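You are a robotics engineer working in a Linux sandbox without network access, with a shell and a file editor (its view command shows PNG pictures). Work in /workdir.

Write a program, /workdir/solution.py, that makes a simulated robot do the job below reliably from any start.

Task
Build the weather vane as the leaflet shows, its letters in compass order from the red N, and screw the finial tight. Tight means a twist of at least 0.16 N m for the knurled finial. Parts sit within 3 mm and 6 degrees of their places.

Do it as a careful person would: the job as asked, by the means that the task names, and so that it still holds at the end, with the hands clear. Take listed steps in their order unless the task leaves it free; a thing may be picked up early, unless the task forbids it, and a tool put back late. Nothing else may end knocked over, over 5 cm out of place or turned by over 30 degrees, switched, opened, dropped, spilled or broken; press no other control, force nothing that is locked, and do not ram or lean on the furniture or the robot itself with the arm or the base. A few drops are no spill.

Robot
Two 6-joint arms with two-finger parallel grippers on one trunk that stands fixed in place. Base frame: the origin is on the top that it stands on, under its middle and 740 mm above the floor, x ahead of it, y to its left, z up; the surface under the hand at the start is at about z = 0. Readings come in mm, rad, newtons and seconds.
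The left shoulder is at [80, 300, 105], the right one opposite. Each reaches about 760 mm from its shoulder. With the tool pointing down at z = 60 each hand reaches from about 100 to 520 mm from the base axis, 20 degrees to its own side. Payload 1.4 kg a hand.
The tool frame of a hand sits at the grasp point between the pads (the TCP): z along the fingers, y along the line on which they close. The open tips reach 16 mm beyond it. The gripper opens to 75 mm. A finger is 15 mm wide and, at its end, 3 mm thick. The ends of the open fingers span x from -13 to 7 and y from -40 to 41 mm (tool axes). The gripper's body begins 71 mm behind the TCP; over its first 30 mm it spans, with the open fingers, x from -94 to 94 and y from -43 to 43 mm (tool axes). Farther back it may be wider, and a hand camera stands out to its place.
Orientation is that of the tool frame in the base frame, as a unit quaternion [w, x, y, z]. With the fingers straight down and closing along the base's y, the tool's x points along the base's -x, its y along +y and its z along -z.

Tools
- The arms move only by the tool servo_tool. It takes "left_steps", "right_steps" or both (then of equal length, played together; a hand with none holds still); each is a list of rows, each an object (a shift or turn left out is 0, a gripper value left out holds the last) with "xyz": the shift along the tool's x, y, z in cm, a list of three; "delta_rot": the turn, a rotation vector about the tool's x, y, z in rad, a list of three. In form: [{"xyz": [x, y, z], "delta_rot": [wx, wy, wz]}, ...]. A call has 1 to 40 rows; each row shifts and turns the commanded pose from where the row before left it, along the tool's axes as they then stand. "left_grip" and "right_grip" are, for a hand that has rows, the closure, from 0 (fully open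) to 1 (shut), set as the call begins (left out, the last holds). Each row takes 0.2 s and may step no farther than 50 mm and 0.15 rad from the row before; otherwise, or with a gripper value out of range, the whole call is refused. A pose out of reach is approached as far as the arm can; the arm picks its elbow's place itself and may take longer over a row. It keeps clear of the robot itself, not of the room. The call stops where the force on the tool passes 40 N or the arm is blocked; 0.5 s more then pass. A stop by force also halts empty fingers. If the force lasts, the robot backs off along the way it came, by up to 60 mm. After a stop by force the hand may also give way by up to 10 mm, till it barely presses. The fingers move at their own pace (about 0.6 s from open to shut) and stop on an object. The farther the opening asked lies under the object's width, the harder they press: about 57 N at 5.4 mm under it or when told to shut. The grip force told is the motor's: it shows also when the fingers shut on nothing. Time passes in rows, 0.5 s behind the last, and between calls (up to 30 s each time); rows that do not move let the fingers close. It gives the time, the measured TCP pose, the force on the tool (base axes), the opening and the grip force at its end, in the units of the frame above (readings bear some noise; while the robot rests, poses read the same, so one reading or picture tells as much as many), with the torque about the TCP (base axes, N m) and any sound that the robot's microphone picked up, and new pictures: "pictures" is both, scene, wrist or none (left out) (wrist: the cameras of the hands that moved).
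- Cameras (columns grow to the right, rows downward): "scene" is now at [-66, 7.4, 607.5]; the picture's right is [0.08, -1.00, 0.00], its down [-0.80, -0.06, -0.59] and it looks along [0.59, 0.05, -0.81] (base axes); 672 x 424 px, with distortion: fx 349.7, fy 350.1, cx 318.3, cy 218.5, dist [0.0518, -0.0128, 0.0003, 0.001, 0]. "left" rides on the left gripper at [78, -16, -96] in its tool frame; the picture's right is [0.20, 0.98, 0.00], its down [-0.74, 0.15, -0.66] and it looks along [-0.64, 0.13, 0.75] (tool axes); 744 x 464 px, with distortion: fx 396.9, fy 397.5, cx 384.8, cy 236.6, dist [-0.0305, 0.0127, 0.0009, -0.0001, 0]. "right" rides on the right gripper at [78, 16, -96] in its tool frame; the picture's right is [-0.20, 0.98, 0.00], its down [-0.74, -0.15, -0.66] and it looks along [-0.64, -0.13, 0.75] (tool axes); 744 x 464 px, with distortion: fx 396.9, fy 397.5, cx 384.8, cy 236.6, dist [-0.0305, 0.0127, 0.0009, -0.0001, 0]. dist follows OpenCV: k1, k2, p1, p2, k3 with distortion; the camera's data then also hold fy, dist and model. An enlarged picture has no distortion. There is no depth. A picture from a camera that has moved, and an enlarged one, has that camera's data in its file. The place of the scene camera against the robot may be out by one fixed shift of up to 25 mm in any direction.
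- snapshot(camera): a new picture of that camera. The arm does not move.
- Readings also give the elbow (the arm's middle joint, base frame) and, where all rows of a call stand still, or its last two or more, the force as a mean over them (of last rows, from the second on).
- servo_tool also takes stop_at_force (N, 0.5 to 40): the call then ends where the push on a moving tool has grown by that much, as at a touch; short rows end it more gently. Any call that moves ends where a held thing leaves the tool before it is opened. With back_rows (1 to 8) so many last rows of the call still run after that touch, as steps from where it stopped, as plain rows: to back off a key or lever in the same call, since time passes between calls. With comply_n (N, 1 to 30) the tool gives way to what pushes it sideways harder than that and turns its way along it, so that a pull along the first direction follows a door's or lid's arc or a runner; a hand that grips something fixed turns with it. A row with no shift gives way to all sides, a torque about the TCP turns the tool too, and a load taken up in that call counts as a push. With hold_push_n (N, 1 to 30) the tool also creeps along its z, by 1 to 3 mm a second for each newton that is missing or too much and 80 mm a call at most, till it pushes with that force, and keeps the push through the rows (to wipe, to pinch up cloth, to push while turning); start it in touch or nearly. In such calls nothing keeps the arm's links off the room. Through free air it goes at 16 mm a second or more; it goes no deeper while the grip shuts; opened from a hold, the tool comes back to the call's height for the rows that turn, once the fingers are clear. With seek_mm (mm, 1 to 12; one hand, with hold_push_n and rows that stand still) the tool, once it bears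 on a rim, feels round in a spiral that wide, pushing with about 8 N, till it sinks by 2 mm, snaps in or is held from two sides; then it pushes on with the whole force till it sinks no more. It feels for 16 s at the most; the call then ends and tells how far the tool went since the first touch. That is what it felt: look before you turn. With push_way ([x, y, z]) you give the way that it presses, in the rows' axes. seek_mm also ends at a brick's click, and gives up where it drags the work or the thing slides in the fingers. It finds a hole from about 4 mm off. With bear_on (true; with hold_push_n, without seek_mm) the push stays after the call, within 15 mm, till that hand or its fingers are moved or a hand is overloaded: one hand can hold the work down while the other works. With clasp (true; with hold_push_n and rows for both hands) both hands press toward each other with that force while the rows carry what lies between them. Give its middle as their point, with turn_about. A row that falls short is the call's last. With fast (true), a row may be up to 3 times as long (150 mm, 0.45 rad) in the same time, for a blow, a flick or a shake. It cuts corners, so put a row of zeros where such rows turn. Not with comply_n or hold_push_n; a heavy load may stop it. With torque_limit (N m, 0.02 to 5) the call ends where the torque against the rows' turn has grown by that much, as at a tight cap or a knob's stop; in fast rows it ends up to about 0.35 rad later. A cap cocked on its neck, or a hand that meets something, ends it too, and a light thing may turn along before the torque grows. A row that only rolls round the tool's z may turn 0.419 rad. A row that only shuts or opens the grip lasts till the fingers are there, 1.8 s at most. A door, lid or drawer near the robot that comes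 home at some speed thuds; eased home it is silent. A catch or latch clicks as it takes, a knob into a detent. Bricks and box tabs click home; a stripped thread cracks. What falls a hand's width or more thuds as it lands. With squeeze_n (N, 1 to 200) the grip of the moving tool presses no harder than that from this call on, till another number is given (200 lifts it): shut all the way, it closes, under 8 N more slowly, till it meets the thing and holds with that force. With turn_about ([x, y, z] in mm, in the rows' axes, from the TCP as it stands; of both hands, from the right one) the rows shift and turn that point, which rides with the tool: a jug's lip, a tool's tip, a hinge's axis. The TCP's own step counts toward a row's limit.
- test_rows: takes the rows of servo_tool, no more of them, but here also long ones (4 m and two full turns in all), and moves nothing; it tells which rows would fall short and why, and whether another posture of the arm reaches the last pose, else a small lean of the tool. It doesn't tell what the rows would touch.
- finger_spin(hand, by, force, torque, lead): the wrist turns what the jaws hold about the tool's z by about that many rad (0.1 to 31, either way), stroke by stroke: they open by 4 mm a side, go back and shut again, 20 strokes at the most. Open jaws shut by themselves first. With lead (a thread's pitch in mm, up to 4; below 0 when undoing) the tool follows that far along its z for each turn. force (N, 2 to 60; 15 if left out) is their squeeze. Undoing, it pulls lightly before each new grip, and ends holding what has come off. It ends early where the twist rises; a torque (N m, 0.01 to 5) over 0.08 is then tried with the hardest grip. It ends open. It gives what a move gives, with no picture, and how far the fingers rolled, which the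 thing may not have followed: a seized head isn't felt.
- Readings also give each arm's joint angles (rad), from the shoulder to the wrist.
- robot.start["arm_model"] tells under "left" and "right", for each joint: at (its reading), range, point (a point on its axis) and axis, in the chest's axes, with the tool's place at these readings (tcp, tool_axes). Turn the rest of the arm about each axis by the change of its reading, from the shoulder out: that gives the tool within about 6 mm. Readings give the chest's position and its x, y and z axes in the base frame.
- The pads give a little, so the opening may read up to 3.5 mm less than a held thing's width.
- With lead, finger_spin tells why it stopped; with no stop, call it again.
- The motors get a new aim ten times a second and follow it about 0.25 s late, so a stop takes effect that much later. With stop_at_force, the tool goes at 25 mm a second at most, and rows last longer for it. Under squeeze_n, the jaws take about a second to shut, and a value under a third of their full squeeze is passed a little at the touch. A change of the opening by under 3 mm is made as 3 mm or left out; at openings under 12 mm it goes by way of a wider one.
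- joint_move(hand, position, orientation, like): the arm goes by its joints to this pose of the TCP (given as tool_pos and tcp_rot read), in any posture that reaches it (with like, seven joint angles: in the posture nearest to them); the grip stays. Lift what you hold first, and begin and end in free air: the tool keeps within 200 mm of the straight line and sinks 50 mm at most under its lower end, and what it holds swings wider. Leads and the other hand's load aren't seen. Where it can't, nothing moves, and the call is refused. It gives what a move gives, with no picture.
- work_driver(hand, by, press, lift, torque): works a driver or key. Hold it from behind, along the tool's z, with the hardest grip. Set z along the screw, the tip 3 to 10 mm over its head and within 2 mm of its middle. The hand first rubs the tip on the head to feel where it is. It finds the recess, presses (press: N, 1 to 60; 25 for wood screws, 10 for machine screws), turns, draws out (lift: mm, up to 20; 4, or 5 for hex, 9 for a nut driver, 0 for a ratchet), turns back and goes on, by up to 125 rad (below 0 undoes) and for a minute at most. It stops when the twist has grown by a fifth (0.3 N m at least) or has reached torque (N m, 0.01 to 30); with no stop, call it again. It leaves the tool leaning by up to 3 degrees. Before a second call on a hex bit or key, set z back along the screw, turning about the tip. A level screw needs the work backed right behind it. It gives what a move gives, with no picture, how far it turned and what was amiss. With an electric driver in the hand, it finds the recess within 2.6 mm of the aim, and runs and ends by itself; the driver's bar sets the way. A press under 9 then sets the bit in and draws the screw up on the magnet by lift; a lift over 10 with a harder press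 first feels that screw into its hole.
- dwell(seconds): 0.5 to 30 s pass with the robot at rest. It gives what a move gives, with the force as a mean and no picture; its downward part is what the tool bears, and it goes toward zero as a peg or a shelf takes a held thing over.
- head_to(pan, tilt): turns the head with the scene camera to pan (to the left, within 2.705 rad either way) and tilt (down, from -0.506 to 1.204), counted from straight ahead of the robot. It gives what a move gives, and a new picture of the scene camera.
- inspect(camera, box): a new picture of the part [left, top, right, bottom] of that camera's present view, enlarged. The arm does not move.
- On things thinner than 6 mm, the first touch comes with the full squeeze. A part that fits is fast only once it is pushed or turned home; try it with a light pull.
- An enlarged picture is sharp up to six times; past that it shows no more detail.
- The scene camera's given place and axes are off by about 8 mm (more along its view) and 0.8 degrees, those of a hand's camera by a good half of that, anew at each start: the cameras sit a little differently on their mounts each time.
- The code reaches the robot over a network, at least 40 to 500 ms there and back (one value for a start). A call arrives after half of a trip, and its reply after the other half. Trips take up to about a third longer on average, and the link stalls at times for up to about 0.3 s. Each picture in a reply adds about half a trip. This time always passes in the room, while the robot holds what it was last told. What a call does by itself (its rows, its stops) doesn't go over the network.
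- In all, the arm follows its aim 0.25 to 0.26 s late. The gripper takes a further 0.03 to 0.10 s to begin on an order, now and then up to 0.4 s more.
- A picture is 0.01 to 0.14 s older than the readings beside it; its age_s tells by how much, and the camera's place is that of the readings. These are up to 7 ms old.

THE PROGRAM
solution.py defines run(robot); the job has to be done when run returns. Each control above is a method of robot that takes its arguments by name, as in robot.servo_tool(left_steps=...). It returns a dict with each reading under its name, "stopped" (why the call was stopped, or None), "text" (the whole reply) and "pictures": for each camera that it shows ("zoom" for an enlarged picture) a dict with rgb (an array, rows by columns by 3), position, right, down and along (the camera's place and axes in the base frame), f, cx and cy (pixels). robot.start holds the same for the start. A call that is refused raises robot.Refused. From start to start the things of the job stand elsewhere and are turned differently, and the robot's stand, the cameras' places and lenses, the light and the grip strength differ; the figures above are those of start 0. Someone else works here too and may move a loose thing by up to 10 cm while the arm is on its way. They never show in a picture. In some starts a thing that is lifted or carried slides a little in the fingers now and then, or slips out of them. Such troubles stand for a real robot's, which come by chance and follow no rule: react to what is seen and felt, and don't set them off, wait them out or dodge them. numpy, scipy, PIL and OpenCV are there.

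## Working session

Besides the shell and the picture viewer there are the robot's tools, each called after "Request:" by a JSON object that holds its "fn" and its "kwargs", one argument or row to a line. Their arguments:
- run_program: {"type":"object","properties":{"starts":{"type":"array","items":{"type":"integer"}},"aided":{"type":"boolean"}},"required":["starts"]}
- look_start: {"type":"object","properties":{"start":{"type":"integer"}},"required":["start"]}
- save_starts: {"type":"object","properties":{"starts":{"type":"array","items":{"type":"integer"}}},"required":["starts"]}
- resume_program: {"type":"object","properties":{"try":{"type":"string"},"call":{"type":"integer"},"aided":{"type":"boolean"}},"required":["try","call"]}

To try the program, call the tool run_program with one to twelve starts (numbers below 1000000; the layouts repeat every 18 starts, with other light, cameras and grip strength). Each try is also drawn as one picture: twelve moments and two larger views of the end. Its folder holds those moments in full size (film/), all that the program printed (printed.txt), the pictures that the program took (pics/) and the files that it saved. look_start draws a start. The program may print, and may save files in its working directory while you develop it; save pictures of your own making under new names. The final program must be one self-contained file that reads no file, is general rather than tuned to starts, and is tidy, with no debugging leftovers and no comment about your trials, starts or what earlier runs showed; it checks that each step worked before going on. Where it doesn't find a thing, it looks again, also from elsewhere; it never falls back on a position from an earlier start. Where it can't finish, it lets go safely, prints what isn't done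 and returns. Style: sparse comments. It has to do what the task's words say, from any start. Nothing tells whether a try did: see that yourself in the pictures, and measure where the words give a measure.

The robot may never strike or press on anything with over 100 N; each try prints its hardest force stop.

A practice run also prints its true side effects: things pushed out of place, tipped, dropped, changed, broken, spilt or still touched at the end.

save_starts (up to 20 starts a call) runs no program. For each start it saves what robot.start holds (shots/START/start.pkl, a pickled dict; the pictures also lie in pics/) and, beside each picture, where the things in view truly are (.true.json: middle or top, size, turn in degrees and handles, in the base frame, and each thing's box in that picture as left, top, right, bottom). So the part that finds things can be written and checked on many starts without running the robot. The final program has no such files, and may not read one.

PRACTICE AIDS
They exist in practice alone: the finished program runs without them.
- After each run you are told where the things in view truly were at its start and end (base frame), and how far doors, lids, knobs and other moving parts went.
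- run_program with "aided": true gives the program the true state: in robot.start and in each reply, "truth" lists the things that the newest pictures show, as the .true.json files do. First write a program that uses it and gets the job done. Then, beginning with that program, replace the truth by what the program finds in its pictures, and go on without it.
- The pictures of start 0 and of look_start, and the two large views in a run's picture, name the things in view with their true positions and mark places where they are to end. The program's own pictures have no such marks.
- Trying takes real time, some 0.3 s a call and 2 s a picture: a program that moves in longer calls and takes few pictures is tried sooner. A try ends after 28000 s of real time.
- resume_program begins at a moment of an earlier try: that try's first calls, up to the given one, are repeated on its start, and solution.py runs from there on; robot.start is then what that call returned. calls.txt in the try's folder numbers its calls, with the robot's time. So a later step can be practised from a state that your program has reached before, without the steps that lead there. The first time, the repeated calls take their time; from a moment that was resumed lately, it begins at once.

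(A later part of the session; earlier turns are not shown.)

```bash
cd /workdir && cat src/f_* src/h_*
```

```text
# ---------------------------------------------------------------- driving the robot

class Trouble(Exception):
    """A step did not work out."""


class Stopped(Trouble):
    """A move ended early."""


STILL = [{'xyz': [0, 0, 0]}]
FRICTION = vec(9, 20, 22, 23, 15, 13) / 1000
SIDE_STEP = vec(10, 12, 14, 20, 20, 20) / 1000
OPEN = 75.0
LINKS = [Solid([lathe([(r, -r), (r, length + r * 0.8)], 10)], step=200) for r, length in ((50, UPPER), (50, FORE), (42, WRIST), (45, 55))]


def camera_pose(picture):
    U, _, V = np.linalg.svd(np.c_[picture['right'], picture['down'], picture['along']])
    return pose(picture['position'], U @ V)


def frame_along(a, b):
    z = unit(b - a)
    x = unit(np.cross(z, (0.3, 0.5, 0.81)))
    return pose(a, np.c_[x, np.cross(z, x), z])


class Arm:
    """One arm. Postures given to it are true ones; it allows for its own reading error and for joint friction."""

    def __init__(self, rig, hand):
        self.rig, self.hand = rig, hand
        self.frame = Frame(pose())
        self.fingers = [Frame(pose(), self.frame, solid=FINGERS[s]) for s in (1, -1)]
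        self.body = Frame(pose(), self.frame, solid=BODIES[hand])
        self.links = [Frame(pose(), solid=s) for s in LINKS]
        self.fixes, self.bias = [], np.zeros(6)
        self.mishaps, self.held, self.width, self.fumbles = [], None, 0.0, 0
        self.lag, self.way = {1: FRICTION.copy(), -1: -FRICTION}, np.zeros(6)
        self.update()
        self.order = self.read.copy()
        self.mount = Frame(inv(fk(hand, self.read)) @ camera_pose(rig.robot.start['pictures'][hand]), self.frame)

    def update(self):
        reply, hand, s = self.rig.reply, self.hand, SIDE[self.hand]
        a = reply[hand + '_joint angles']
        T = fk(hand, vec(-s * a[0], a[1], a[3], a[4], -s * (a[5] - PI / 2), -s * a[6]))
        self.read = ik(hand, pose(reply[hand + '_tool_pos'], T[:3, :3]))
        self.opening = float(reply[hand + '_gripper_width'])
        self.q = self.read + self.error(self.read)
        shoulder, elbow, wrist, H, self.frame.T = arm_points(hand, self.q)
        self.frame.expect(self.frame.T, None)
        for finger, side in zip(self.fingers, (1, -1)):
            finger.T = pose((0, side * self.opening / 2, 0))
        joints = [shoulder, elbow, wrist, H[:3, 3], apply(H, (-55, 0, 0))]
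        for link, a, b in zip(self.links, joints, joints[1:]):
            link.T = frame_along(a, b)

    def error(self, q):
        """True minus read joint angles: a bias, and what it left over at the nearest postures where the truth was seen."""
        if not self.fixes:
            return np.zeros_like(q)
        at, true = map(np.array, zip(*self.fixes))
        w = 1 / (((q[..., None, :] - at) ** 2).sum(-1) + 1e-3) ** 2
        rest = w @ offset(fk(self.hand, at + self.bias), true) / (w.sum(-1, keepdims=True) + 1)
        T = fk(self.hand, q + self.bias)
        return ik(self.hand, pose(T[..., :3, 3] + rest[..., :3], Rot.from_rotvec(rest[..., 3:]).as_matrix() @ T[..., :3, :3])) - q

    def learn(self):
        """Takes the fitted pose of the hand as the true one."""
        self.fixes = [fix for fix in self.fixes if norm(fix[0] - self.read) > 0.3] + [(self.read, self.frame.T)]
        trust = vec(8, 8, 8, 0.012, 0.012, 0.012)
        A = np.vstack([(offset(fk(self.hand, q), fk(self.hand, q + 1e-4 * np.eye(6))) / 1e-4 / trust).T for q, _ in self.fixes])
        misses = np.concatenate([offset(fk(self.hand, q), T) / trust for q, T in self.fixes])
        self.bias = np.linalg.solve(A.T @ A + np.eye(6) / (2 * DEG) ** 2, A.T @ misses)
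        self.update()

    def margin(self, Q):
        return joint_margin(Q - self.bias)

    def orders(self, path, speed):
        """Joint orders, one a row, that lead through the true postures of path."""
        path = np.array(path)
        path = np.vstack([self.read, path - self.error(path - self.error(path))])
        dense = np.vstack([path[:1]] + [joint_line(a, b, 3.0)[1:] for a, b in zip(path, path[1:])])
        T = fk(self.hand, dense)
        steps = np.maximum(np.linalg.norm(np.diff(T[:, :3, 3], axis=0), axis=1), 230 * np.linalg.norm(np.diff(dense, axis=0), axis=1))
        along = np.r_[0, np.cumsum(steps + 1e-6)]
        n = int(along[-1] / (0.2 * speed) * 1.2) + 2
        pace = np.minimum(np.minimum(np.arange(1, n + 1) / 2, np.arange(n, 0, -1) / 3.5), 1)
        at = np.r_[0, np.cumsum(pace)] / pace.sum() * along[-1]
        Q = np.array([np.interp(at, along, column) for column in dense.T]).T
        out, mark = [], Q[0]
        for k in range(1, n + 1):
            ahead = Q[min(n, k + 1)] - mark
            moving = abs(ahead) > 0.003
            self.way = np.where(moving, np.sign(ahead), self.way)
            mark = np.where(moving, Q[k], mark)
            out.append(Q[k] + np.where(self.way > 0, self.lag[1], np.where(self.way < 0, self.lag[-1], 0)))
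        return out, Q

    def rows(self, orders):
        """Rows that take the commanded pose through joint orders, within the limits of a row."""
        rows = []
        for q in orders:
            T = fk(self.hand, np.linspace(self.order, q, 2))
            while np.max([np.divide(apart(A, B), (48, 0.145)) for A, B in zip(T, T[1:])]) > 1:
                T = fk(self.hand, np.linspace(self.order, q, len(T) + 1))
            rows += [{'xyz': (d[:3, 3] / 10).tolist(), 'delta_rot': rotvec(d[:3, :3]).tolist()} for d in inv(T[:-1]) @ T[1:]]
            self.order = q
        return rows

    def send(self, rows, **options):
        why = None
        for k in range(0, len(rows), 40):
            try:
                why = why or self.rig.call('servo_tool', **{self.hand + '_steps': rows[k:k + 40]}, **options)['stopped']
            except self.rig.robot.Refused as refusal:
                why = str(refusal)
        if why or abs(self.order - self.read).max() > 0.17:
            note('STOP', why, self.order, self.read, self.rig.reply[self.hand + '_wrist_torque'])  #dbg
            if 'torque_limit' in options:
                self.rig.call('servo_tool', **{self.hand + '_steps': STILL}, **self.jaws(self.width + 2 * PLAY))
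            self.order, self.way = self.read.copy(), np.zeros(6)
            self.sync()
            raise Stopped(f'the {self.hand} arm did not get where it was sent: {why}')

    def follow(self, path, speed=160.0, learn=0.0, **options):
        """With learn, so much of how far the joints then trail their orders is taken for friction from now on."""
        self.rig.aim = self, path[-1]
        orders, Q = self.orders(path, speed)
        self.send(self.rows(orders), **options)
        sure = abs(Q - Q[-1]).max(0) > 0.006
        note('move', self.hand, (self.read - Q[-1]) * 1000, (self.order - self.read) * 1000, self.way, fk(self.hand, self.read)[:3, 3] - fk(self.hand, Q[-1])[:3, 3])  #dbg
        for way, lag in self.lag.items():
            lag += learn * np.clip(self.order - self.read - lag, -0.015, 0.015) * (sure & (self.way == way))

    def line(self, *poses):
        """Postures along straight lines from where the hand is through poses."""
        poses = (self.frame.T,) + poses
        steps = [between(A, B, int(max(np.divide(apart(A, B), (8, 0.04)))) + 1)[1:] for A, B in zip(poses, poses[1:])]
        return ik(self.hand, np.concatenate(steps))

    def come(self, T, way_in, speed=45.0):
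        """Arrives at T along the vector way_in, after a side step that gives each joint's friction a known sense."""
        path = ik(self.hand, between(shifted(T, -way_in), T, 4))
        moves = path[-1] - path[0]
        sense = np.where(abs(moves) > 0.003, np.sign(moves), vec(1, 1, 1, -1, 1, 1))
        self.follow([path[0] - sense * np.maximum(0, SIDE_STEP - abs(moves)), *path], speed, learn=1.0)

    def go_on(self, T):
        """Carries the last move on to T, with the joints' friction as it stands."""
        self.send(self.rows(self.order + np.linspace(0, 1, 4)[1:, None] * (ik(self.hand, T) - self.q)))

    def shake_to(self, T, force):
        """Rocks each joint through its friction about a pose, so that a part that bears on a chamfer can follow it."""
        change = ik(self.hand, T) - self.q
        middle, half = (self.lag[1] + self.lag[-1]) / 2, (self.lag[1] - self.lag[-1]) / 2
        swings = np.sin(np.arange(1, 19)[:, None] * vec(0.7, 0.9, 1.1, 0.8, 1.0, 0.6)) * 1.3 * self.way
        self.way = np.where(change > 0, 1, -1)
        self.send(self.rows(self.read + change + middle + half * np.vstack([force * swings.clip(-1, 1), self.way])))

    def sync(self):
        """Makes the commanded pose a known one."""
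        T = fk(self.hand, self.order)
        x, y, z, w = Rot.from_matrix(T[:3, :3]).as_quat().tolist()
        try:
            self.rig.call('joint_move', hand=self.hand, position=T[:3, 3].tolist(), orientation=[w, x, y, z],
                          like=[float(a) for a in self.rig.reply[self.hand + '_joint angles']])
        except self.rig.robot.Refused:
            note('sync refused')  #dbg
            pass

    def take(self, part, T, width):
        part.T, part.parent, self.held, self.width, self.fumbles = T, self.frame, part, width, 0

    def shyness(self, T):
        """A cost for tool poses like those at which something has gone wrong."""
        cost = np.zeros(T.shape[:-2])
        for M in self.mishaps:
            cost += 4 * np.exp(-((T[..., :3, :3] - M[:3, :3]) ** 2).sum((-1, -2)) / 0.3 - ((T[..., :3, 3] - M[:3, 3]) ** 2).sum(-1) / 70 ** 2)
        return cost

    def load(self):
        return None if self.held is None else np.c_[apply(self.held.T, self.held.kind.balls[:, :3]), self.held.kind.balls[:, 3]]

    def balls(self, Q=None):
        centres, radii = arm_balls(self.hand, self.q[None] if Q is None else Q)
        return np.c_[centres.reshape(-1, 3), np.tile(radii, len(centres))]

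    def jaws(self, opening, squeeze=200.0):
        return {} if opening is None else {self.hand + '_grip': float(np.clip(1 - opening / OPEN, 0, 1)), 'squeeze_n': squeeze}

    def grip(self, opening, squeeze=200.0):
        self.send(STILL * (1 if opening else 3), **self.jaws(opening, squeeze))


class Rig:
    """The robot's arms and cameras."""

    def __init__(self, robot):
        self.robot, self.reply = robot, robot.start
        self.arms = {hand: Arm(self, hand) for hand in SIDE}
        self.aim = self.arms['left'], self.arms['left'].q
        self.lenses = {name: dict(robot.start['pictures'][name]) for name in ('scene', 'left', 'right')}
        self.head = Frame(camera_pose(self.lenses['scene']))
        self.scene = Frame(pose(), self.head)

    def call(self, tool, **arguments):
        reply = getattr(self.robot, tool)(**arguments)
        if 'left_tool_pos' in reply:
            self.reply = reply
            for arm in self.arms.values():
                arm.update()
        return reply

    def turn_head(self, pan, tilt):
        self.head.T = camera_pose(self.call('head_to', pan=pan, tilt=tilt)['pictures']['scene'])

    def frame_of(self, camera):
        return self.scene if camera == 'scene' else self.arms[camera].mount

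    def pixels(self, camera, P):
        """Where points of the world fall in a camera's plain picture."""
        lens, C = self.lenses[camera], apply(inv(self.frame_of(camera).world()), P)
        x = C[..., :2] / np.maximum(C[..., 2:], 10.0)
        r2 = np.minimum((x * x).sum(-1, keepdims=True), 2.0)
        return x * (1 + lens['dist'][0] * r2 + lens['dist'][1] * r2 ** 2) * lens['f'] + (lens['cx'], lens['cy'])

    def size(self, camera):
        return vec(*self.lenses[camera]['rgb'].shape[1::-1])

    def enlarge(self, camera, middle, half):
        """The view of a box about a pixel, at least half pixels wide and high to either side."""
        size = self.size(camera)
        half = size * np.clip((half / size).max(), 1 / 12, 0.5)
        middle = np.clip(middle, half, size - half)
        picture = self.call('inspect', camera=camera, box=[int(round(x)) for x in (*(middle - half), *(middle + half))])['pictures']['zoom']
        blockers = []
        for hand, arm in self.arms.items():
            blockers += [(f, 1.0) for f in arm.fingers] if hand == camera else [(f, 2.0) for f in arm.fingers + [arm.body] + arm.links]
        return View(picture['rgb'], picture['f'], (picture['cx'], picture['cy']), self.frame_of(camera), blockers)

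    def look(self, camera, P, spare):
        """The view that just takes in points, with some mm to spare."""
        u = np.clip(self.pixels(camera, P), 0, self.size(camera))
        distance = np.linalg.norm(P - self.frame_of(camera).world()[:3, 3], axis=1).min()
        return self.enlarge(camera, (u.min(0) + u.max(0)) / 2, np.ptp(u, axis=0) / 2 + spare / distance * self.lenses[camera]['f'])


# ---------------------------------------------------------------- what is known about the table

PARK = {hand: vec(1.75 * s, 0.1, 1.15, 1.35, 0, 0) for hand, s in SIDE.items()}
BASES = np.vstack([POLE[:2]] + [beads(BASE[hand] + (0, s * y, 0), BASE[hand] + (0, s * y, z), r)
                                for hand, s in SIDE.items() for y, z, r in ((-70, 1, 48), (0, 160, 62), (60, 260, 70))])
STANDING_KINDS = HUB3, HUB4, LONG_SLEEVE, BRASS_SLEEVE, LETTER_RACK, CUP_RACK
FAMILIES = [HUB4, LONG_SLEEVE, LONG_SLEEVE], [FISH], [FINIAL, BRASS_SLEEVE, *LETTERS[1:]], LETTERS[:1], [HUB3, CUP, CUP, CUP]
SHIFTING, PLANTED = (2, 2, 0.01, 0.01, 0.01, 0.01), (0.4, 0.4, 0.01, 0.01, 0.01, 0.01)
SEATED, PEGGED = (0.3, 0.3, 0.4, 1, 1, 4), (0.3, 0.3, 0.4, 1, 1, 2)
SOCKET, SAG = pose((SOCKET_R, 0, HUB_HEIGHT)), pose((0.2, 0, 0.4), ry(2.3 * DEG))


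class Bench:
    def __init__(self, rig):
        self.rig, self.things, self.foot, self.wall, self.sight = rig, [], Thing(FOOT, pose()), 700.0, None
        self.ghosts = []

    def on(self, host):
        return sorted((t for t in self.things if t.parent is host), key=lambda t: t.T[2, 3])

    def obstacles(self, arm, without=(), alone=False, extra=()):
        """What an arm has to keep clear of; alone takes the other arm to be out of the way."""
        other = self.rig.arms[OTHER[arm.hand]]
        big = [POLE, beads(BASE[other.hand], BASE[other.hand] + 130 * EZ, 25)] + [other.balls()] * (not alone)
        big += [beads(self.foot.T[:3, 3], apply(self.foot.T, MAST_TOP * EZ), 25)] * (not arm.fixes)
        return Obstacles(np.vstack([t.balls() for t in self.things if t not in without and not (t is arm.held and t.parent)] + list(extra)), np.vstack(big), self.wall)

    def fitted(self):
        return [t for t in self.things if t is not self.foot and self.foot in t.chain()]

    def seat_of(self, kind):
        """Where the next part of a kind sits on the foot, apart from its turn about the mast."""
        if kind not in STACK:
            return pose(SEATS[STACK.index(HUB3 if kind is CUP else HUB4)] * EZ) @ SOCKET
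        return pose(SEATS[STACK.index(kind, min(2, len(self.on(self.foot))) * (kind is LONG_SLEEVE))] * EZ)

    def swept(self, kinds, to_come=False):
        """Balls that cover wherever parts of some kinds may swing to on the vane: the fitted ones, or also those to come."""
        kinds = set(kinds) if to_come else set(kinds) & {t.kind for t in self.fitted()}
        rings = {(round(norm(P[:2]) / 7) * 7, round(P[2] / 7) * 7) for kind in kinds for P in apply(self.seat_of(kind), kind.balls[:, :3])}
        return [np.c_[ring(r, z, r // 2 + 3) + self.foot.T[:3, 3], np.full(r // 2 + 3, 6)] for r, z in rings]

    def table_view(self):
        rig = self.rig
        u = np.clip(rig.pixels('scene', np.array([(x, y, 0) for x in (50, 730) for y in (-560, 560)])), 0, rig.size('scene'))
        low, high = u.min(0), u.max(0)
        half = rig.size('scene') / 2 * rig.lenses['scene']['f'] / 1100
        counts = np.ceil((high - low - 12) / (2 * half - 12)).astype(int)
        return stitch([rig.enlarge('scene', vec(x, y), half) for x, y in zip(*grid(*map(np.linspace, low + half, high - half, counts)))])

    def missing(self, kinds):
        kinds = list(kinds)
        for thing in self.things:
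            if thing.kind in kinds:
                kinds.remove(thing.kind)
        return kinds

    def hunt(self, sight):
        for leaning, least in ((False, 0.66), (True, 0.45)):
            for kinds in FAMILIES:
                self.things += sight.hunt(self.missing(kinds), self.things, BASES, leaning, least, self.ghosts * (sight is self.sight))

    def find_foot(self, sight):
        view, foot = sight.view, self.foot
        for seed in sight.seeds(sight.colours['green'] & (sight.table > 0) & ~sight.mask(self.leaflet_balls()), 30, 1):
            foot.T = pose(view.on_level(seed, 12) * (1, 1, 0))
            Fit([sight.silhouettes('green')], [foot], search=25, reaches=WIDE_REACHES, loose={foot: (30, 30, 20, 1.2, 1.2, 1)})
            foot.quality = Fit([view], [foot], reaches=(2.5, 1.5, 1), loose={foot: (9, 9, 9, 1.2, 1.2, 1)}).support()

    def leaflet_balls(self):
        return np.vstack([BASES] + [t.balls() for t in self.things if t.kind is LEAFLET])

    def survey(self):
        whole = self.rig.enlarge('scene', vec(0, 0), self.rig.size('scene'))
        view = self.table_view()
        keep_survey(whole, view)  #dbg
        self.interpret(whole, view)

    def interpret(self, whole, view):
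        """Finds everything on the table, and corrects the scene camera by it."""
        self.things = [self.foot]
        self.find_foot(Sight(view, 760))
        calibrate_scene(view, [self.foot], 45)
        self.wall = find_wall(whole)
        self.sight = Sight(view, self.wall)
        self.things.append(find_leaflet(whole, self.wall))
        self.things += find_racks(self.sight, self.things, BASES, LETTERS)
        self.hunt(self.sight)
        flat = [t for t in self.things if t is self.foot or t.kind in STANDING_KINDS and t.T[2, 2] > 0.999 and t.quality > 0.55]
        pixels = {t: view.project(t.middle()) for t in self.things if t not in flat}
        calibrate_scene(view, flat, 4)
        for thing, u in pixels.items():
            thing.T = shifted(thing.T, view.on_level(u, thing.middle()[2]) - thing.middle())
        for thing in flat:
            thing.T = pose(thing.T[:3, 3] * (1, 1, 0), rz(heading(thing.T[:3, 0])))
        for thing in self.things:
            thing.checked = thing in flat or thing.kind in LETTERS
        show('survey', [view], self.things)  #dbg

    def review(self):
        """Checks what is known against new pictures, forgets what has gone, and hunts for what is missing."""
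        view, foot = self.table_view(), self.foot
        self.sight = sight = Sight(view, self.wall)
        if sight.fill(foot, self.things[1:]) < 0.8 or Fit([view], [foot], reaches=(2, 1.2), others=self.things, loose={foot: SHIFTING}).support() < 0.5:
            self.find_foot(sight)
            foot.T = pose(view.on_level(view.project(foot.T[:3, 3]), 0))
            Fit([view], [foot], reaches=(3, 2, 1.2), others=self.things, loose={foot: SHIFTING})
        close = self.rig.look('scene', apply(foot.T, np.vstack([ring(110, z, 8) for z in (80, 260)])), 10)
        for part in self.on(foot):
            if part.kind in (HUB3, HUB4, FISH):
                self.find_turn(part, [close], PI)
        for thing in [t for t in self.things[2:] if t.parent is None or isinstance(t.parent, Thing) and not t.checked]:
            others = [t for t in self.things if t is not thing and norm(t.middle() - thing.middle()) < 400]
            fit = Fit([close if thing.parent else view], [thing], 4, (2.5, 1.8, 1.2), 200, others=others, loose={thing: (2, 2, 0.5, 1, 1, 2)})
            shown = fit.seen() > 0.35 * fit.outlines[0].whole
            note('review', thing.kind.name, fit.support(), shown, sight.fill(thing, others))  #dbg
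            faults = (fit.support() < 0.42) + (sight.fill(thing, others) < 0.25)
            if shown and faults > (thing.parent is not None):
                self.things.remove(thing)
            elif thing.parent:
                thing.checked = True
            elif shown:
                thing.disturbed = False
            fit.undo()
        if sum(t.kind.colour == 'wood' for t in self.things) < 2:
            self.things = [t for t in self.things if t.kind.colour != 'wood']
            self.things += find_racks(sight, self.things, BASES, self.missing(LETTERS))
        for rack in [t for t in self.things if t.kind is LETTER_RACK]:
            self.things += letters_in(sight, rack.T, self.missing(LETTERS))
        self.hunt(sight)
        show('review', [view], self.things)  #dbg

    def reseat(self):
        """Puts what is on the vane at its seat; a hub that is loaded on one side tips that way."""
        for part, seat in zip(self.on(self.foot), SEATS[:-1]):
            R, load = rz(heading(part.T[:3, 0])), np.zeros(3)
            for rider in self.on(part):
                at = heading(rider.T[:3, 3])
                rider.T = pose(R=rz(at - wrap(at, part.kind.period))) @ SOCKET @ SAG
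                load += R @ rider.T[:3, 0]
            part.T = pose(seat * EZ, rot(1.5 * DEG * np.cross(EZ, load) / max(1.0, norm(load))) @ R)

    def mounted(self, part, riders=False):
        """A part of the vane with what bears it, and how far a fit may move each of them."""
        self.reseat()
        bodies = part.chain()
        bodies += [t for hub in bodies[-2:-1] for t in self.on(hub) if riders and t is not part]
        return bodies, {body: (PLANTED, SEATED, PEGGED)[len(body.chain()) - 1] for body in bodies}

    def find_turn(self, part, views, span):
        """Finds how a part, with what it carries, is turned on the mast; the views may be a little off."""
        self.reseat()
        start, bodies = part.T, [part] + self.on(part)
        fixed = [t for t in [self.foot] + self.fitted() if t not in bodies]
        angles = np.arange(-span, span + 0.01, 0.04)
        scores = np.zeros(len(angles))
        for view in views:
            mm = norm(part.middle() - view.frame.world()[:3, 3]) / view.f
            scale, reach = max(1, round(0.9 / mm)), 2 if view.frame is self.rig.scene else 6
            red = np.log(view.smooth[..., 0] + 8) - np.log(view.smooth[..., 1] + 8) > 0.8
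            round_parts = [Outline(view, t, fixed + bodies, 90) for t in fixed if t is self.foot or t.kind in ROUND]
            frame = sum(o.scores(scale, reach) for o in round_parts)
            for k, angle in enumerate(angles):
                part.T = start @ pose(R=rz(angle))
                outlines = [Outline(view, body, fixed + bodies, 90, body is part) for body in bodies]
                total = frame + sum(o.scores(scale, reach) for o in outlines)
                scores[k] += total.max() - frame.max() - 0.16 * sum(o.weight.sum() for o in outlines)
                for o in [o for o in outlines if o.body.kind.colour == 'red']:
                    u = np.clip(view.project(o.body.balls()[:, :3]), 0, view.size - 1).astype(int)
                    scores[k] += 0.3 * o.weight.sum() * red[u[:, 1], u[:, 0]].mean()
            part.T = start
        best = angles[np.argmax(scores - 0.04 * np.ptp(scores) * abs(angles))]
        part.T = start @ pose(R=rz(best))
        note('turn', part.kind.name, best / DEG, max(scores), np.median(scores))  #dbg
```

```bash
cd /workdir && cat src/i_* src/l_*
```

```text
# ---------------------------------------------------------------- choosing grasps

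PLAY, LEAD_PLAY, BACK, LIFT, HOVER, FIRST_STROKE = 5.5, 7.5, 36.0, 40.0, 25.0, 75 * DEG
TABLE = Frame(pose())


class Grasps:
    """Tool poses on a part, from families (pinched point, closing axes, width, depth in the fingers, step, cost)."""

    def __init__(self, kind, families, symmetries=(np.eye(4),)):
        poses, widths, costs = [], [], []
        P = kind.solid.P[::len(kind.solid.P) // 350 + 1]
        for point, axes, width, depth, step, cost in families:
            frames = np.array([np.c_[np.cross(y, z), y, z] for y in axes for z in [unit(np.cross(y, EX + 1e-6 * EZ))]])
            R = (frames[:, None, None] @ ry(np.arange(0, 360, step) * DEG)[:, None] @ rz(vec(0, PI))).reshape(-1, 3, 3)
            T = pose(point - R @ vec(-2, 0, depth), R)
            local = apply(inv(T), P)
            gaps = [hand_gaps(local, width + 2.4)[0] + 2] + [g for back in (0, 12, 25) for g in hand_gaps(local + (0, 0, back), width + 2 * PLAY)]
            T = T[np.min(gaps, (0, 2)) > 2]
            poses.append(T)
            widths += [width] * len(T)
            costs += [cost] * len(T)
        self.T, self.width, self.cost, self.symmetries = np.concatenate(poses), np.array(widths), np.array(costs), np.array(symmetries)


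def turns(n):
    return pose(R=rz(np.arange(n) * 2 * PI / n))


GRASPS = {}


def grasps_of(kind):
    if kind not in GRASPS:
        round_rod = [rx(a) @ EY for a in np.arange(0, 180, 10) * DEG]
        if kind in (LONG_SLEEVE, BRASS_SLEEVE):
            h = kind.solid.points[:, 2].max()
            grasps = Grasps(kind, [((0, 0, h - 6), [EY], 18, 9, 3, 0), ((0, 0, h - 16), [EY], 18, 9, 6, 1)],
                            [*turns(24), *(turns(24) @ pose((0, 0, h), rx(PI)))])
        elif kind in (HUB3, HUB4):
            families = [((23, 0, 14), [EY], 14.6, 10, 3, 0)] + [((0, 0, 14), [EY], 57.2, 10, 5, 1)] * (kind is HUB4)
            grasps = Grasps(kind, families, turns(round(2 * PI / kind.period)))
        elif kind is FINIAL:
            grasps = Grasps(kind, [((0, 0, 11.5), [EY], 28, 9, 5, 0)], turns(24))
        elif kind is FISH:
            grasps = Grasps(kind, [((0, 0, 15), [EY], 20, 9, 5, 0)] + [((x, 0, 13), round_rod, 6, 10, 15, x / 10) for x in (26, 45, 64)])
        else:
            places = (16, 21.5, 27) if kind is CUP else (20, 30, 39)
            families = [((x, 0, 7), round_rod, 6, depth, 15, cost) for x in places for depth, cost in ((10.5, 0), (12.8, 1.5))]
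            families += [((0, 0, 9), [EY], 12.5, 11, 10, 0), ((0, 0, -11), [EX, EY], 8, 12.5, 15, 5)]
            families += [((56.8, 0.5, 7), [ry(a * DEG) @ EZ for a in (-40, -20, 0, 20, 40)], 41.6, 12.5, 10, 7)] * (kind is CUP)
            grasps = Grasps(kind, families)
            grasps.cost = grasps.cost + 3 * abs(grasps.T[:, 2, 1]) * (kind is not CUP)
        GRASPS[kind] = grasps
    return GRASPS[kind]


def reach_cost(arm, poses, least=0.09):
    """For each candidate (last axis of a stack of poses), what it costs to come near the joints' limits."""
    Q = ik(arm.hand, np.asarray(poses))
    margin = arm.margin(Q).min(0)
    return np.where(margin > least, 60 * np.maximum(0, 0.35 - margin) ** 2 + arm.shyness(np.asarray(poses)).max(0), np.inf)


def room_cost(arm, poses, opening, obstacles):
    """For each candidate, what it costs to come near other things."""
    gap = np.full(len(opening), FAR)
    for T in poses:
        live = gap > 0.5
        gap[live] = np.minimum(gap[live], obstacles.of_arm(arm.hand, ik(arm.hand, T[live]), opening[live]))
    return np.where(gap > 0.5, 12 * np.exp(-gap / 3.5) + 2 * np.exp(-gap / 15), np.inf)


def sight_cost(arm, poses, opening, mouths, eye):
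    """For each site and grasp, what it costs that the hand hides the site from an eye."""
    P = mouths[:, None] + unit(eye - mouths)[:, None] * np.arange(12, 230, 18)[:, None]
    local = (P[:, None] - poses[..., None, :3, 3]) @ poses[..., :3, :3]
    return 2.0 * np.clip(1 - np.min(hand_gaps(local, opening[:, None], SIDE[arm.hand]), (0, 3)) / 10, 0, 1)


def cheapest(bound, rest):
    """Index and cost of the best candidate, given a cheap share of the cost and a function for the rest."""
    order, best = np.argsort(bound, axis=None), (None, np.inf)
    for k in range(0, np.isfinite(bound).sum(), 60):
        chunk = order[k:k + 60]
        if bound.flat[chunk[0]] + 0.2 + k / 250 >= best[1]:
            break
        cost = bound.flat[chunk] + rest(*np.unravel_index(chunk, bound.shape))
        if cost.min() < best[1]:
            best = np.unravel_index(chunk[cost.argmin()], bound.shape), cost.min()
    return best


class Site:
    """Where a part goes: its seat on a host, how far above that it begins to engage, and how it gets there."""

    def __init__(self, host, seat, entry, way):
        self.host, self.seat, self.entry, self.way = host, seat, entry, way

    def goal(self, height=0.0):
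        return self.host.world() @ shifted(self.seat, height * EZ)

    def mouth(self):
        return self.goal(self.entry * (self.way != 'peg'))[:3, 3]


class Plan:
    def __init__(self, cost=np.inf, **details):
        self.cost, self.turn = cost, 0.0
        self.__dict__.update(details)


def cheaper(plans):
    return min(plans, key=lambda plan: plan.cost, default=Plan())


def pick_options(bench, part, without=(), extra=()):
    """For each arm, the grasps that can take a part from where it is, with their costs and best symmetries."""
    grasps, options = grasps_of(part.kind), []
    tool = (part.world() @ grasps.symmetries)[:, None] @ grasps.T
    for arm in bench.rig.arms.values():
        cost = np.where(tool[..., 2, 2] < 0.2, grasps.cost, np.inf)
        live = np.isfinite(cost)
        cost[live] += reach_cost(arm, [tool[live], backed(tool[live], BACK), shifted(tool[live], LIFT * EZ)])
        live = np.isfinite(cost)
        poses = [tool[live], backed(tool[live], BACK / 2), backed(tool[live], BACK), shifted(tool[live], LIFT * EZ)]
        opening = np.broadcast_to(grasps.width, cost.shape)[live] + 2 * PLAY
        cost[live] += room_cost(arm, poses, opening, bench.obstacles(arm, [part, *without], True, extra))
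        live = np.isfinite(cost.min(0))
        if live.any():
            options.append((arm, grasps.T[live], grasps.width[live], cost.min(0)[live], grasps.symmetries[cost.argmin(0)[live]]))
    return options


def pick_cost(options):
    return min([costs.min() for _, _, _, costs, _ in options], default=np.inf)


def release_heights(arm, tool, opening, site, obstacles):
    """How far above its seat each grasp has to let go of a part that slides down the mast, and what the way costs."""
    heights, costs = np.full(len(tool), np.inf), np.full(len(tool), np.inf)
    live = np.ones(len(tool), bool)
    worst = np.zeros(len(tool))
    for height in [site.entry + HOVER, *np.linspace(site.entry - 12, 0, int(site.entry / 14) + 1)]:
        T = shifted(tool[live], height * EZ)
        poses = [T, backed(T, BACK)] if height < site.entry else [T]
        worst[live] = np.maximum(worst[live], room_cost(arm, poses, opening[live], obstacles) + reach_cost(arm, poses))
        cost = worst + 0.04 * height + 0.0008 * height ** 2 + (np.inf if height > site.entry else 0)
        heights, costs = np.where(cost < costs, height, heights), np.minimum(cost, costs)
        live &= np.isfinite(worst)
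    return heights, costs


def plan_transfer(bench, part, options, sites, without=()):
    """The best of some ways to hold a part, at the best of some sites."""
    site, goals, plans = sites[0], np.array([s.goal() for s in sites]), []
    for arm, grasps, widths, costs, symmetries in options:
        obstacles = bench.obstacles(arm, [part, *without], alone=True)
        tool = goals[:, None] @ grasps
        poses = [shifted(tool, (site.entry + HOVER) * EZ)]
        if site.way == 'screw':
            poses += [(goals @ pose(site.entry * EZ, rz(-a)))[:, None] @ grasps for a in np.linspace(0, FIRST_STROKE, 4)]
        elif site.way != 'slide':
            poses += [tool, backed(tool, BACK / 2), backed(tool, BACK)]
        bound = costs + reach_cost(arm, poses)
        if site.way != 'lay':
            bound += sight_cost(arm, shifted(tool, site.entry * EZ), widths, np.array([s.mouth() for s in sites]), bench.rig.scene.world()[:3, 3])
        heights = np.zeros(bound.shape)

        def rest(s, g):
            if site.way != 'slide':
                return room_cost(arm, [T[s, g] for T in poses], widths[g] + 2 * PLAY, obstacles)
            heights[s, g], cost = release_heights(arm, tool[s, g], widths[g] + 2 * PLAY, site, obstacles)
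            return cost

        best, cost = cheapest(bound, rest)
        if best:
            s, g = best
            plans.append(Plan(cost, arm=arm, part=part, symmetry=symmetries[g], grasp=grasps[g], width=widths[g], site=sites[s], height=heights[s, g]))
    return cheaper(plans)


def plan_with_turn(bench, part, options, sites):
    """The best transfer into a socket if its hub is first turned."""
    hub, turns_tried = sites[0].host, np.arange(-12, 12) * PI / 12
    start, plans = hub.T, []
    for turn in turns_tried:
        hub.T = start @ pose(R=rz(turn))
        plans.append(plan_transfer(bench, part, options, sites))
    hub.T = start
    costs = np.array([plan.cost for plan in plans])
    for plan, turn, *near in zip(plans, turns_tried, np.roll(costs, 1), np.roll(costs, -1)):
        plan.cost, plan.turn = np.mean(np.minimum(near + [plan.cost], plan.cost + 12)) + 2 + 1.2 * abs(turn), turn
    return cheaper(plans)


def plan_sweep(bench, hub, turn):
    """A loose hold on something that stands out from a hub, with which a hand can lead it round by turn."""
    riders, plans = bench.on(hub), []
    swings = hub.world() @ pose(R=rz(np.linspace(0, turn, int(abs(turn) / 0.3) + 2))) @ inv(hub.world())
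    for arm in bench.rig.arms.values():
        fixed = bench.obstacles(arm, riders + [hub], alone=True)
        for part in riders + [hub]:
            grasps, moving = grasps_of(part.kind), bench.obstacles(arm, [part], alone=True)
            G = (grasps.symmetries[:, None] @ grasps.T).reshape(-1, 4, 4)
            widths = np.tile(grasps.width, len(grasps.symmetries))
            tool = part.world() @ G
            lever = np.linalg.norm((tool[:, :3, 3] - hub.world()[:3, 3])[:, :2], axis=1)
            first = [tool, backed(tool, BACK / 2), backed(tool, BACK)]
            later = [S @ tool for S in swings[1:]] + [swings[-1] @ first[-1]]
            bound = np.where((abs(tool[:, 2, 1]) < 0.5) & (tool[:, 2, 2] < 0) & (widths < 15), 120 / (lever + 1) + 4 * abs(tool[:, 2, 1]), np.inf)
            live = np.isfinite(bound)
            bound[live] += reach_cost(arm, [T[live] for T in first + later])
            best, cost = cheapest(bound, lambda g: room_cost(arm, [T[g] for T in first], widths[g] + 2 * LEAD_PLAY, moving)
                                  + room_cost(arm, [T[g] for T in later], widths[g] + 2 * LEAD_PLAY, fixed))
            if best:
                plans.append(Plan(cost, arm=arm, part=part, symmetry=np.eye(4), grasp=G[best], width=widths[best], turn=turn))
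    return cheaper(plans)


def plan_put_down(bench, part, options, onward, seed):
    """The best way to lay a part on a free spot of the table, counting what the function onward says the next step costs."""
    rng, kind, plans = np.random.default_rng(seed), part.kind, []
    spots = rng.uniform((170, -380, 0), (480, 380, 0), (400, 3))
    poses = np.array([resting(kind, rz(rng.uniform(0, 2 * PI)) @ kind.rests[rng.integers(len(kind.rests))], spot) for spot in spots])
    room = bench.obstacles(bench.rig.arms['left'], [part]).of_load(kind.balls, poses)
    poses = poses[(room > 28) & (np.linalg.norm(spots - bench.foot.T[:3, 3], axis=1) > 120 + kind.solid.radius / 2)]
    state = part.T, part.parent
    for T in poses[:90] if options else []:
        plan = plan_transfer(bench, part, options, [Site(TABLE, T, 10.0, 'lay')])
        if plan.cost < cheaper(plans).cost:
            part.T, part.parent = T, None
            plan.cost += onward()
            part.T, part.parent = state
            plans += [plan] * int(np.isfinite(plan.cost))
        if len(plans) > 7:
            break
    return cheaper(plans)


def plan_strokes(bench, finial):
    """The arm, grasp and range of angles that turn the finial farthest at a time, clear of the fish however it swings."""
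    grasps, step, plans = grasps_of(FINIAL), 6 * DEG, []
    tool = (bench.foot.world() @ pose((0, 0, SEATS[-1] + 2)) @ turns(60))[:, None] @ grasps.T
    for arm in bench.rig.arms.values():
        obstacles = bench.obstacles(arm, [finial], alone=True, extra=bench.swept([FISH, CUP]))
        cost = np.where(tool[..., 2, 2] < 0, reach_cost(arm, [tool, shifted(tool, 10 * EZ)]), np.inf)
        live = cost < 2.5
        cost[live] += room_cost(arm, [tool[live]], np.full(live.sum(), 28 + 2 * PLAY), obstacles) / 2
        cost[~live] = np.inf
        for count in range(6, 31):
            worst = np.max([np.roll(cost, -k, 0) for k in range(count + 1)], 0)
            k, g = np.unravel_index(worst.argmin(), worst.shape)
            plans.append(Plan(worst[k, g] + 12 / (count * step), arm=arm, part=finial, symmetry=np.eye(4), grasp=grasps.T[g],
                              width=grasps.width[g], height=0.0, start=(k + count) * step, turn=count * step))
    return cheaper(plans)


# ---------------------------------------------------------------- the job

EASY, FAIR, PATIENCE = 7.0, 15.0, 8


class Builder(Worker):
    def __init__(self, rig, bench):
        super().__init__(rig, bench)
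        self.tight, self.searched, self.round = False, False, 0

    def due(self):
        """The host of the next parts by the leaflet, and their kinds."""
        bench = self.bench
        stack = bench.on(bench.foot)
        for hub in stack:
            riders = [t.kind for t in bench.on(hub)]
            if len(riders) < WAYS.get(hub.kind, 0):
                return hub, [CUP] if hub.kind is HUB3 else [kind for kind in LETTERS if kind not in riders]
        return bench.foot, list(STACK[len(stack):len(stack) + 1])

    def sites(self, kind, host):
        """Where a part of a kind may go on a host; on the foot, that is with any turn about the mast."""
        if host is self.bench.foot:
            seat = self.bench.seat_of(kind)
            entry, way = (MAST_TOP - seat[2, 3], 'screw' if kind is FINIAL else 'slide') if kind in STACK else (PEG, 'peg')
            return [Site(host, S @ seat, entry, way) for S in turns(24)]
        angles = np.arange(WAYS[host.kind]) * host.kind.period
        for rider in self.bench.on(host):
            at = heading(rider.T[:3, 3])
            if kind is CUP:
                angles = angles[abs(wrap(angles - at)) > 0.5]
            else:
                angles = angles[abs(wrap(angles - at + (LETTERS.index(kind) - LETTERS.index(rider.kind)) * PI / 2)) < 0.5]
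        return [Site(host, pose(R=rz(a)) @ SOCKET, PEG, 'peg') for a in angles]

    def overhang(self, kind):
        """What will stand out from the vane by the time that a part of a kind is taken."""
        level = self.bench.seat_of(kind)[2, 3]
        return self.bench.swept([k for k in (CUP, *LETTERS) if self.bench.seat_of(k)[2, 3] <= level and kind not in LETTERS], True)

    def onward_cost(self, part, without=(), early=False):
        """What it would cost to fit a part from where it lies, with its hub turned to suit."""
        bench, kind = self.bench, part.kind
        free = [t for t in bench.fitted() if kind not in STACK and any(s.kind is (HUB3 if kind is CUP else HUB4) for s in t.chain())]
        options = pick_options(bench, part, without, self.overhang(kind) if early else ())
        return plan_transfer(bench, part, options, self.sites(kind, bench.foot), [*free, *without]).cost

    def risk(self, part):
        """What it will cost to pick a part up once the vane has grown."""
        return pick_cost(pick_options(self.bench, part, extra=self.overhang(part.kind)))

    def clearing(self, kinds):
        """The move, if any is needed, that takes a later part from where the growing vane would shut it in."""
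        bench = self.bench
        for part in [t for t in bench.on(None) if t.kind in PARTS and t.kind not in kinds and t.clearings < 2]:
            later = self.risk(part)
            options = pick_options(bench, part) if later > 5.5 else []
            if pick_cost(options) + 1.5 < later:
                plan = plan_put_down(bench, part, options, lambda: self.onward_cost(part, early=True), self.round)
                if plan.cost < np.inf:
                    return plan
        return None

    def choose(self, parts, host):
        """The best next move: straight to the vane, after a turn of the hub, by way of the table, or clearing a neighbour."""
        bench = self.bench
        options = {part: pick_options(bench, part) for part in parts}
        best = cheaper(plan_transfer(bench, part, options[part], self.sites(part.kind, host)) for part in parts)
        if best.cost > EASY and host is not bench.foot:
            for part in parts:
                plan = plan_with_turn(bench, part, options[part], self.sites(part.kind, host))
                best = cheaper([best, plan] if abs(plan.turn) > 0.1 else [best])
        for part in parts:
            if best.cost > FAIR:
                plan = plan_put_down(bench, part, options[part], lambda: self.onward_cost(part) + 3, self.round)
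                best = cheaper([best, plan])
        for part in parts:
            near = [t for t in bench.on(None) if t.kind.rests and t.kind.leans and t not in parts and norm(t.middle() - part.middle()) < t.solid.radius + 110]
            for other in near if best.cost > FAIR else []:
                cost = self.onward_cost(part, [other])
                if cost + 5 < best.cost:
                    best = cheaper([best, plan_put_down(bench, other, pick_options(bench, other), lambda: cost + 3 + self.risk(other), self.round)])
        return best

    def choose_sweep(self, hub, turn):
        """Leads a hub through as much of a turn as a hand does well at once."""
        plans = [plan_sweep(self.bench, hub, turn / parts) for parts in (1, 1.5, 2, 3, 4.5) if parts == 1 or abs(turn / parts) > 0.3]
        return min(plans, key=lambda plan: plan.cost + 5 * abs(turn / (plan.turn or 1e-6)))

    def begin(self):
        """Calibrates the hands' cameras, parks the arms and surveys the table."""
        for hand, arm in self.arms.items():
            arm.follow([vec(arm.q[0], -0.35, 1.7, 1.25, 0, 0)], 200)
            arm.sync()
            arm.follow([vec(-0.3 * SIDE[hand], -0.2, 1.9, 1.3, 0, 0)], 200, learn=0.7)
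            self.calibrate_camera(arm)
            arm.follow([vec(SIDE[hand], -0.3, 1.5, 1.3, 0, 0), PARK[hand]], 220, learn=0.7)
        self.rig.turn_head(0.0, 0.9)
        self.bench.survey()
        for arm in self.arms.values():
            self.calibrate_arm(arm)

    def deliver(self, arm, host, kinds, wish=None):
        """Takes a held part to the vane if it is due and can get there, and else to the table."""
        bench, part = self.bench, arm.held
        if bench.on(host) and host is not bench.foot:
            self.find_hub(host, [self.arms[OTHER[arm.hand]]])
        options = [(arm, inv(part.T)[None], vec(arm.width), vec(0), np.eye(4)[None])]
        if wish and wish.site.way == 'lay':
            plan = plan_transfer(bench, part, options, [wish.site])
        else:
            plan = plan_transfer(bench, part, options, self.sites(part.kind, host)) if part.kind in kinds else Plan()
        if plan.cost > (wish.cost if wish else 0) + FAIR:
            plan = cheaper([plan, plan_put_down(bench, part, options, lambda: 8 + min(40, self.onward_cost(part, early=True)), self.round)])
        if plan.cost == np.inf:
            raise Trouble(f'there is no place for the {part.kind.name}')
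        note('DELIVER', plan.site.way, plan.cost, plan.height)  #dbg
        if plan.site.way == 'lay':
            self.lay(plan)
        else:
            self.place(plan, self.post_watcher(plan))

    def advance(self):
        """Makes the next move; gives False when there is none left."""
        bench = self.bench
        host, kinds = self.due()
        for arm in self.arms.values():
            if arm.held:
                self.deliver(arm, host, kinds if arm.fumbles < 2 else [])
                return True
        if not kinds:
            return self.finish()
        for part in bench.on(None):
            if part.kind in PARTS and not part.checked:
                self.examine(part)
                return True
        parts = [t for t in bench.on(None) if t.kind in kinds]
        if bench.missing(PARTS) and not (parts and self.searched):
            self.searched = True
            self.look_around()
            if not any(t.kind in kinds for t in bench.on(None)):
                raise Trouble(f'the {kinds[0].name} is not found')
            return True
        plan = host is not bench.foot and self.clearing(kinds) or self.choose(parts, host)
        if plan.cost == np.inf:
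            parts[0].checked = False
            raise Trouble(f'no hand gets at the {parts[0].kind.name}')
        note('PLAN', plan.part.kind.name, plan.arm.hand, plan.site.way, plan.cost, plan.width, plan.height, plan.turn / DEG)  #dbg
        if plan.turn:
            sweep = self.choose_sweep(host, plan.turn)
            if sweep.cost == np.inf:
                raise Trouble(f'no hand can turn the {host.kind.name}')
            self.sweep(host, sweep)
        else:
            plan.part.clearings += plan.part.kind not in kinds
            if plan.site.way != 'lay':
                self.post_watcher(plan)
            self.pick(plan)
            self.deliver(plan.arm, host, kinds, plan)
        return True

    def finish(self):
        """Screws the finial tight and looks the vane over; gives True if something is left to do."""
        bench = self.bench
        if not self.tight:
            self.screw(bench.on(bench.foot)[-1])
            self.tight = True
        for arm in self.arms.values():
            self.park(arm)
        for hub in bench.on(bench.foot):
            for rider in bench.on(hub):
                rider.checked = False
        bench.review()
        return bool(self.due()[1])

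    def get_clear(self, arm):
        """Lets go of nothing but air, and draws a hand back from whatever it is near."""
        if arm.held and arm.opening < arm.width - 4.2:
            self.bench.things.remove(arm.held)
            arm.held = None
        if not arm.held and arm.opening < arm.width + PLAY:
            arm.grip(arm.width + 2 * PLAY)
        if self.bench.obstacles(arm).of_arm(arm.hand, arm.q[None], arm.opening, arm.load())[0] < 12:
            if arm.held:
                over_mast = norm((arm.held.world() - self.bench.foot.T)[:2, 3]) < 8
                arm.follow(arm.line(shifted(arm.frame.T, max(25, (MAST_TOP + 15 - arm.held.world()[2, 3]) * over_mast) * EZ)), 50)
            else:
                self.back_off(arm)

    def recover(self):
        """Gets the hands clear and looks at everything anew."""
        for step in (self.get_clear, self.park):
            for arm in self.arms.values():
                step(arm)
        self.bench.review()

    def build(self):
        """Works till the vane is complete or nothing gets better; gives what is left undone."""
        troubles, most, failed = 0, 0, None
        for self.round in range(self.round, 150):
            try:
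                if self.bench.sight is None:
                    self.begin()
                elif failed:
                    self.recover()
                failed = None
                checkpoint(self)  #dbg
                if not self.advance():
                    return None
            except Exception as trouble:
                note('TROUBLE', trouble if isinstance(trouble, Trouble) else traceback.format_exc())  #dbg
                failed, troubles = str(trouble), troubles + 1
                arm, q = self.rig.aim
                arm.mishaps.append(fk(arm.hand, q))
                for arm in self.arms.values():
                    arm.fumbles += 1
            count = len(self.bench.fitted())
            most, troubles = max(most, count), troubles * (count <= most)
            if troubles > PATIENCE:
                break
        return failed or 'the moves ran out'

    def give_up(self):
        """Lays down what is held and parks the arms."""
        for arm in self.arms.values():
            for step in (self.get_clear, lambda arm: arm.held and self.deliver(arm, self.bench.foot, []), self.park):
                try:
                    step(arm)
                except Exception as trouble:
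                    print(f'The {arm.hand} hand is not clear: {trouble}')


def run(robot):
    robot = Counted(robot)  #dbg
    rig = Rig(robot)
    builder = Builder(rig, Bench(rig))
    why = builder.build()
    if why:
        builder.give_up()
        undone = Counter(PARTS) - Counter(t.kind for t in builder.bench.fitted())
        print(f'Stopped: {why}.')
        print('Not fitted:', ', '.join(kind.name for kind in undone.elements()) or 'nothing', '- the finial is', 'tight.' if builder.tight else 'not tight.')
    else:
        print('The weather vane is built and its finial is tight.')
    note('END', why, rig.reply['time_s'])  #dbg
```

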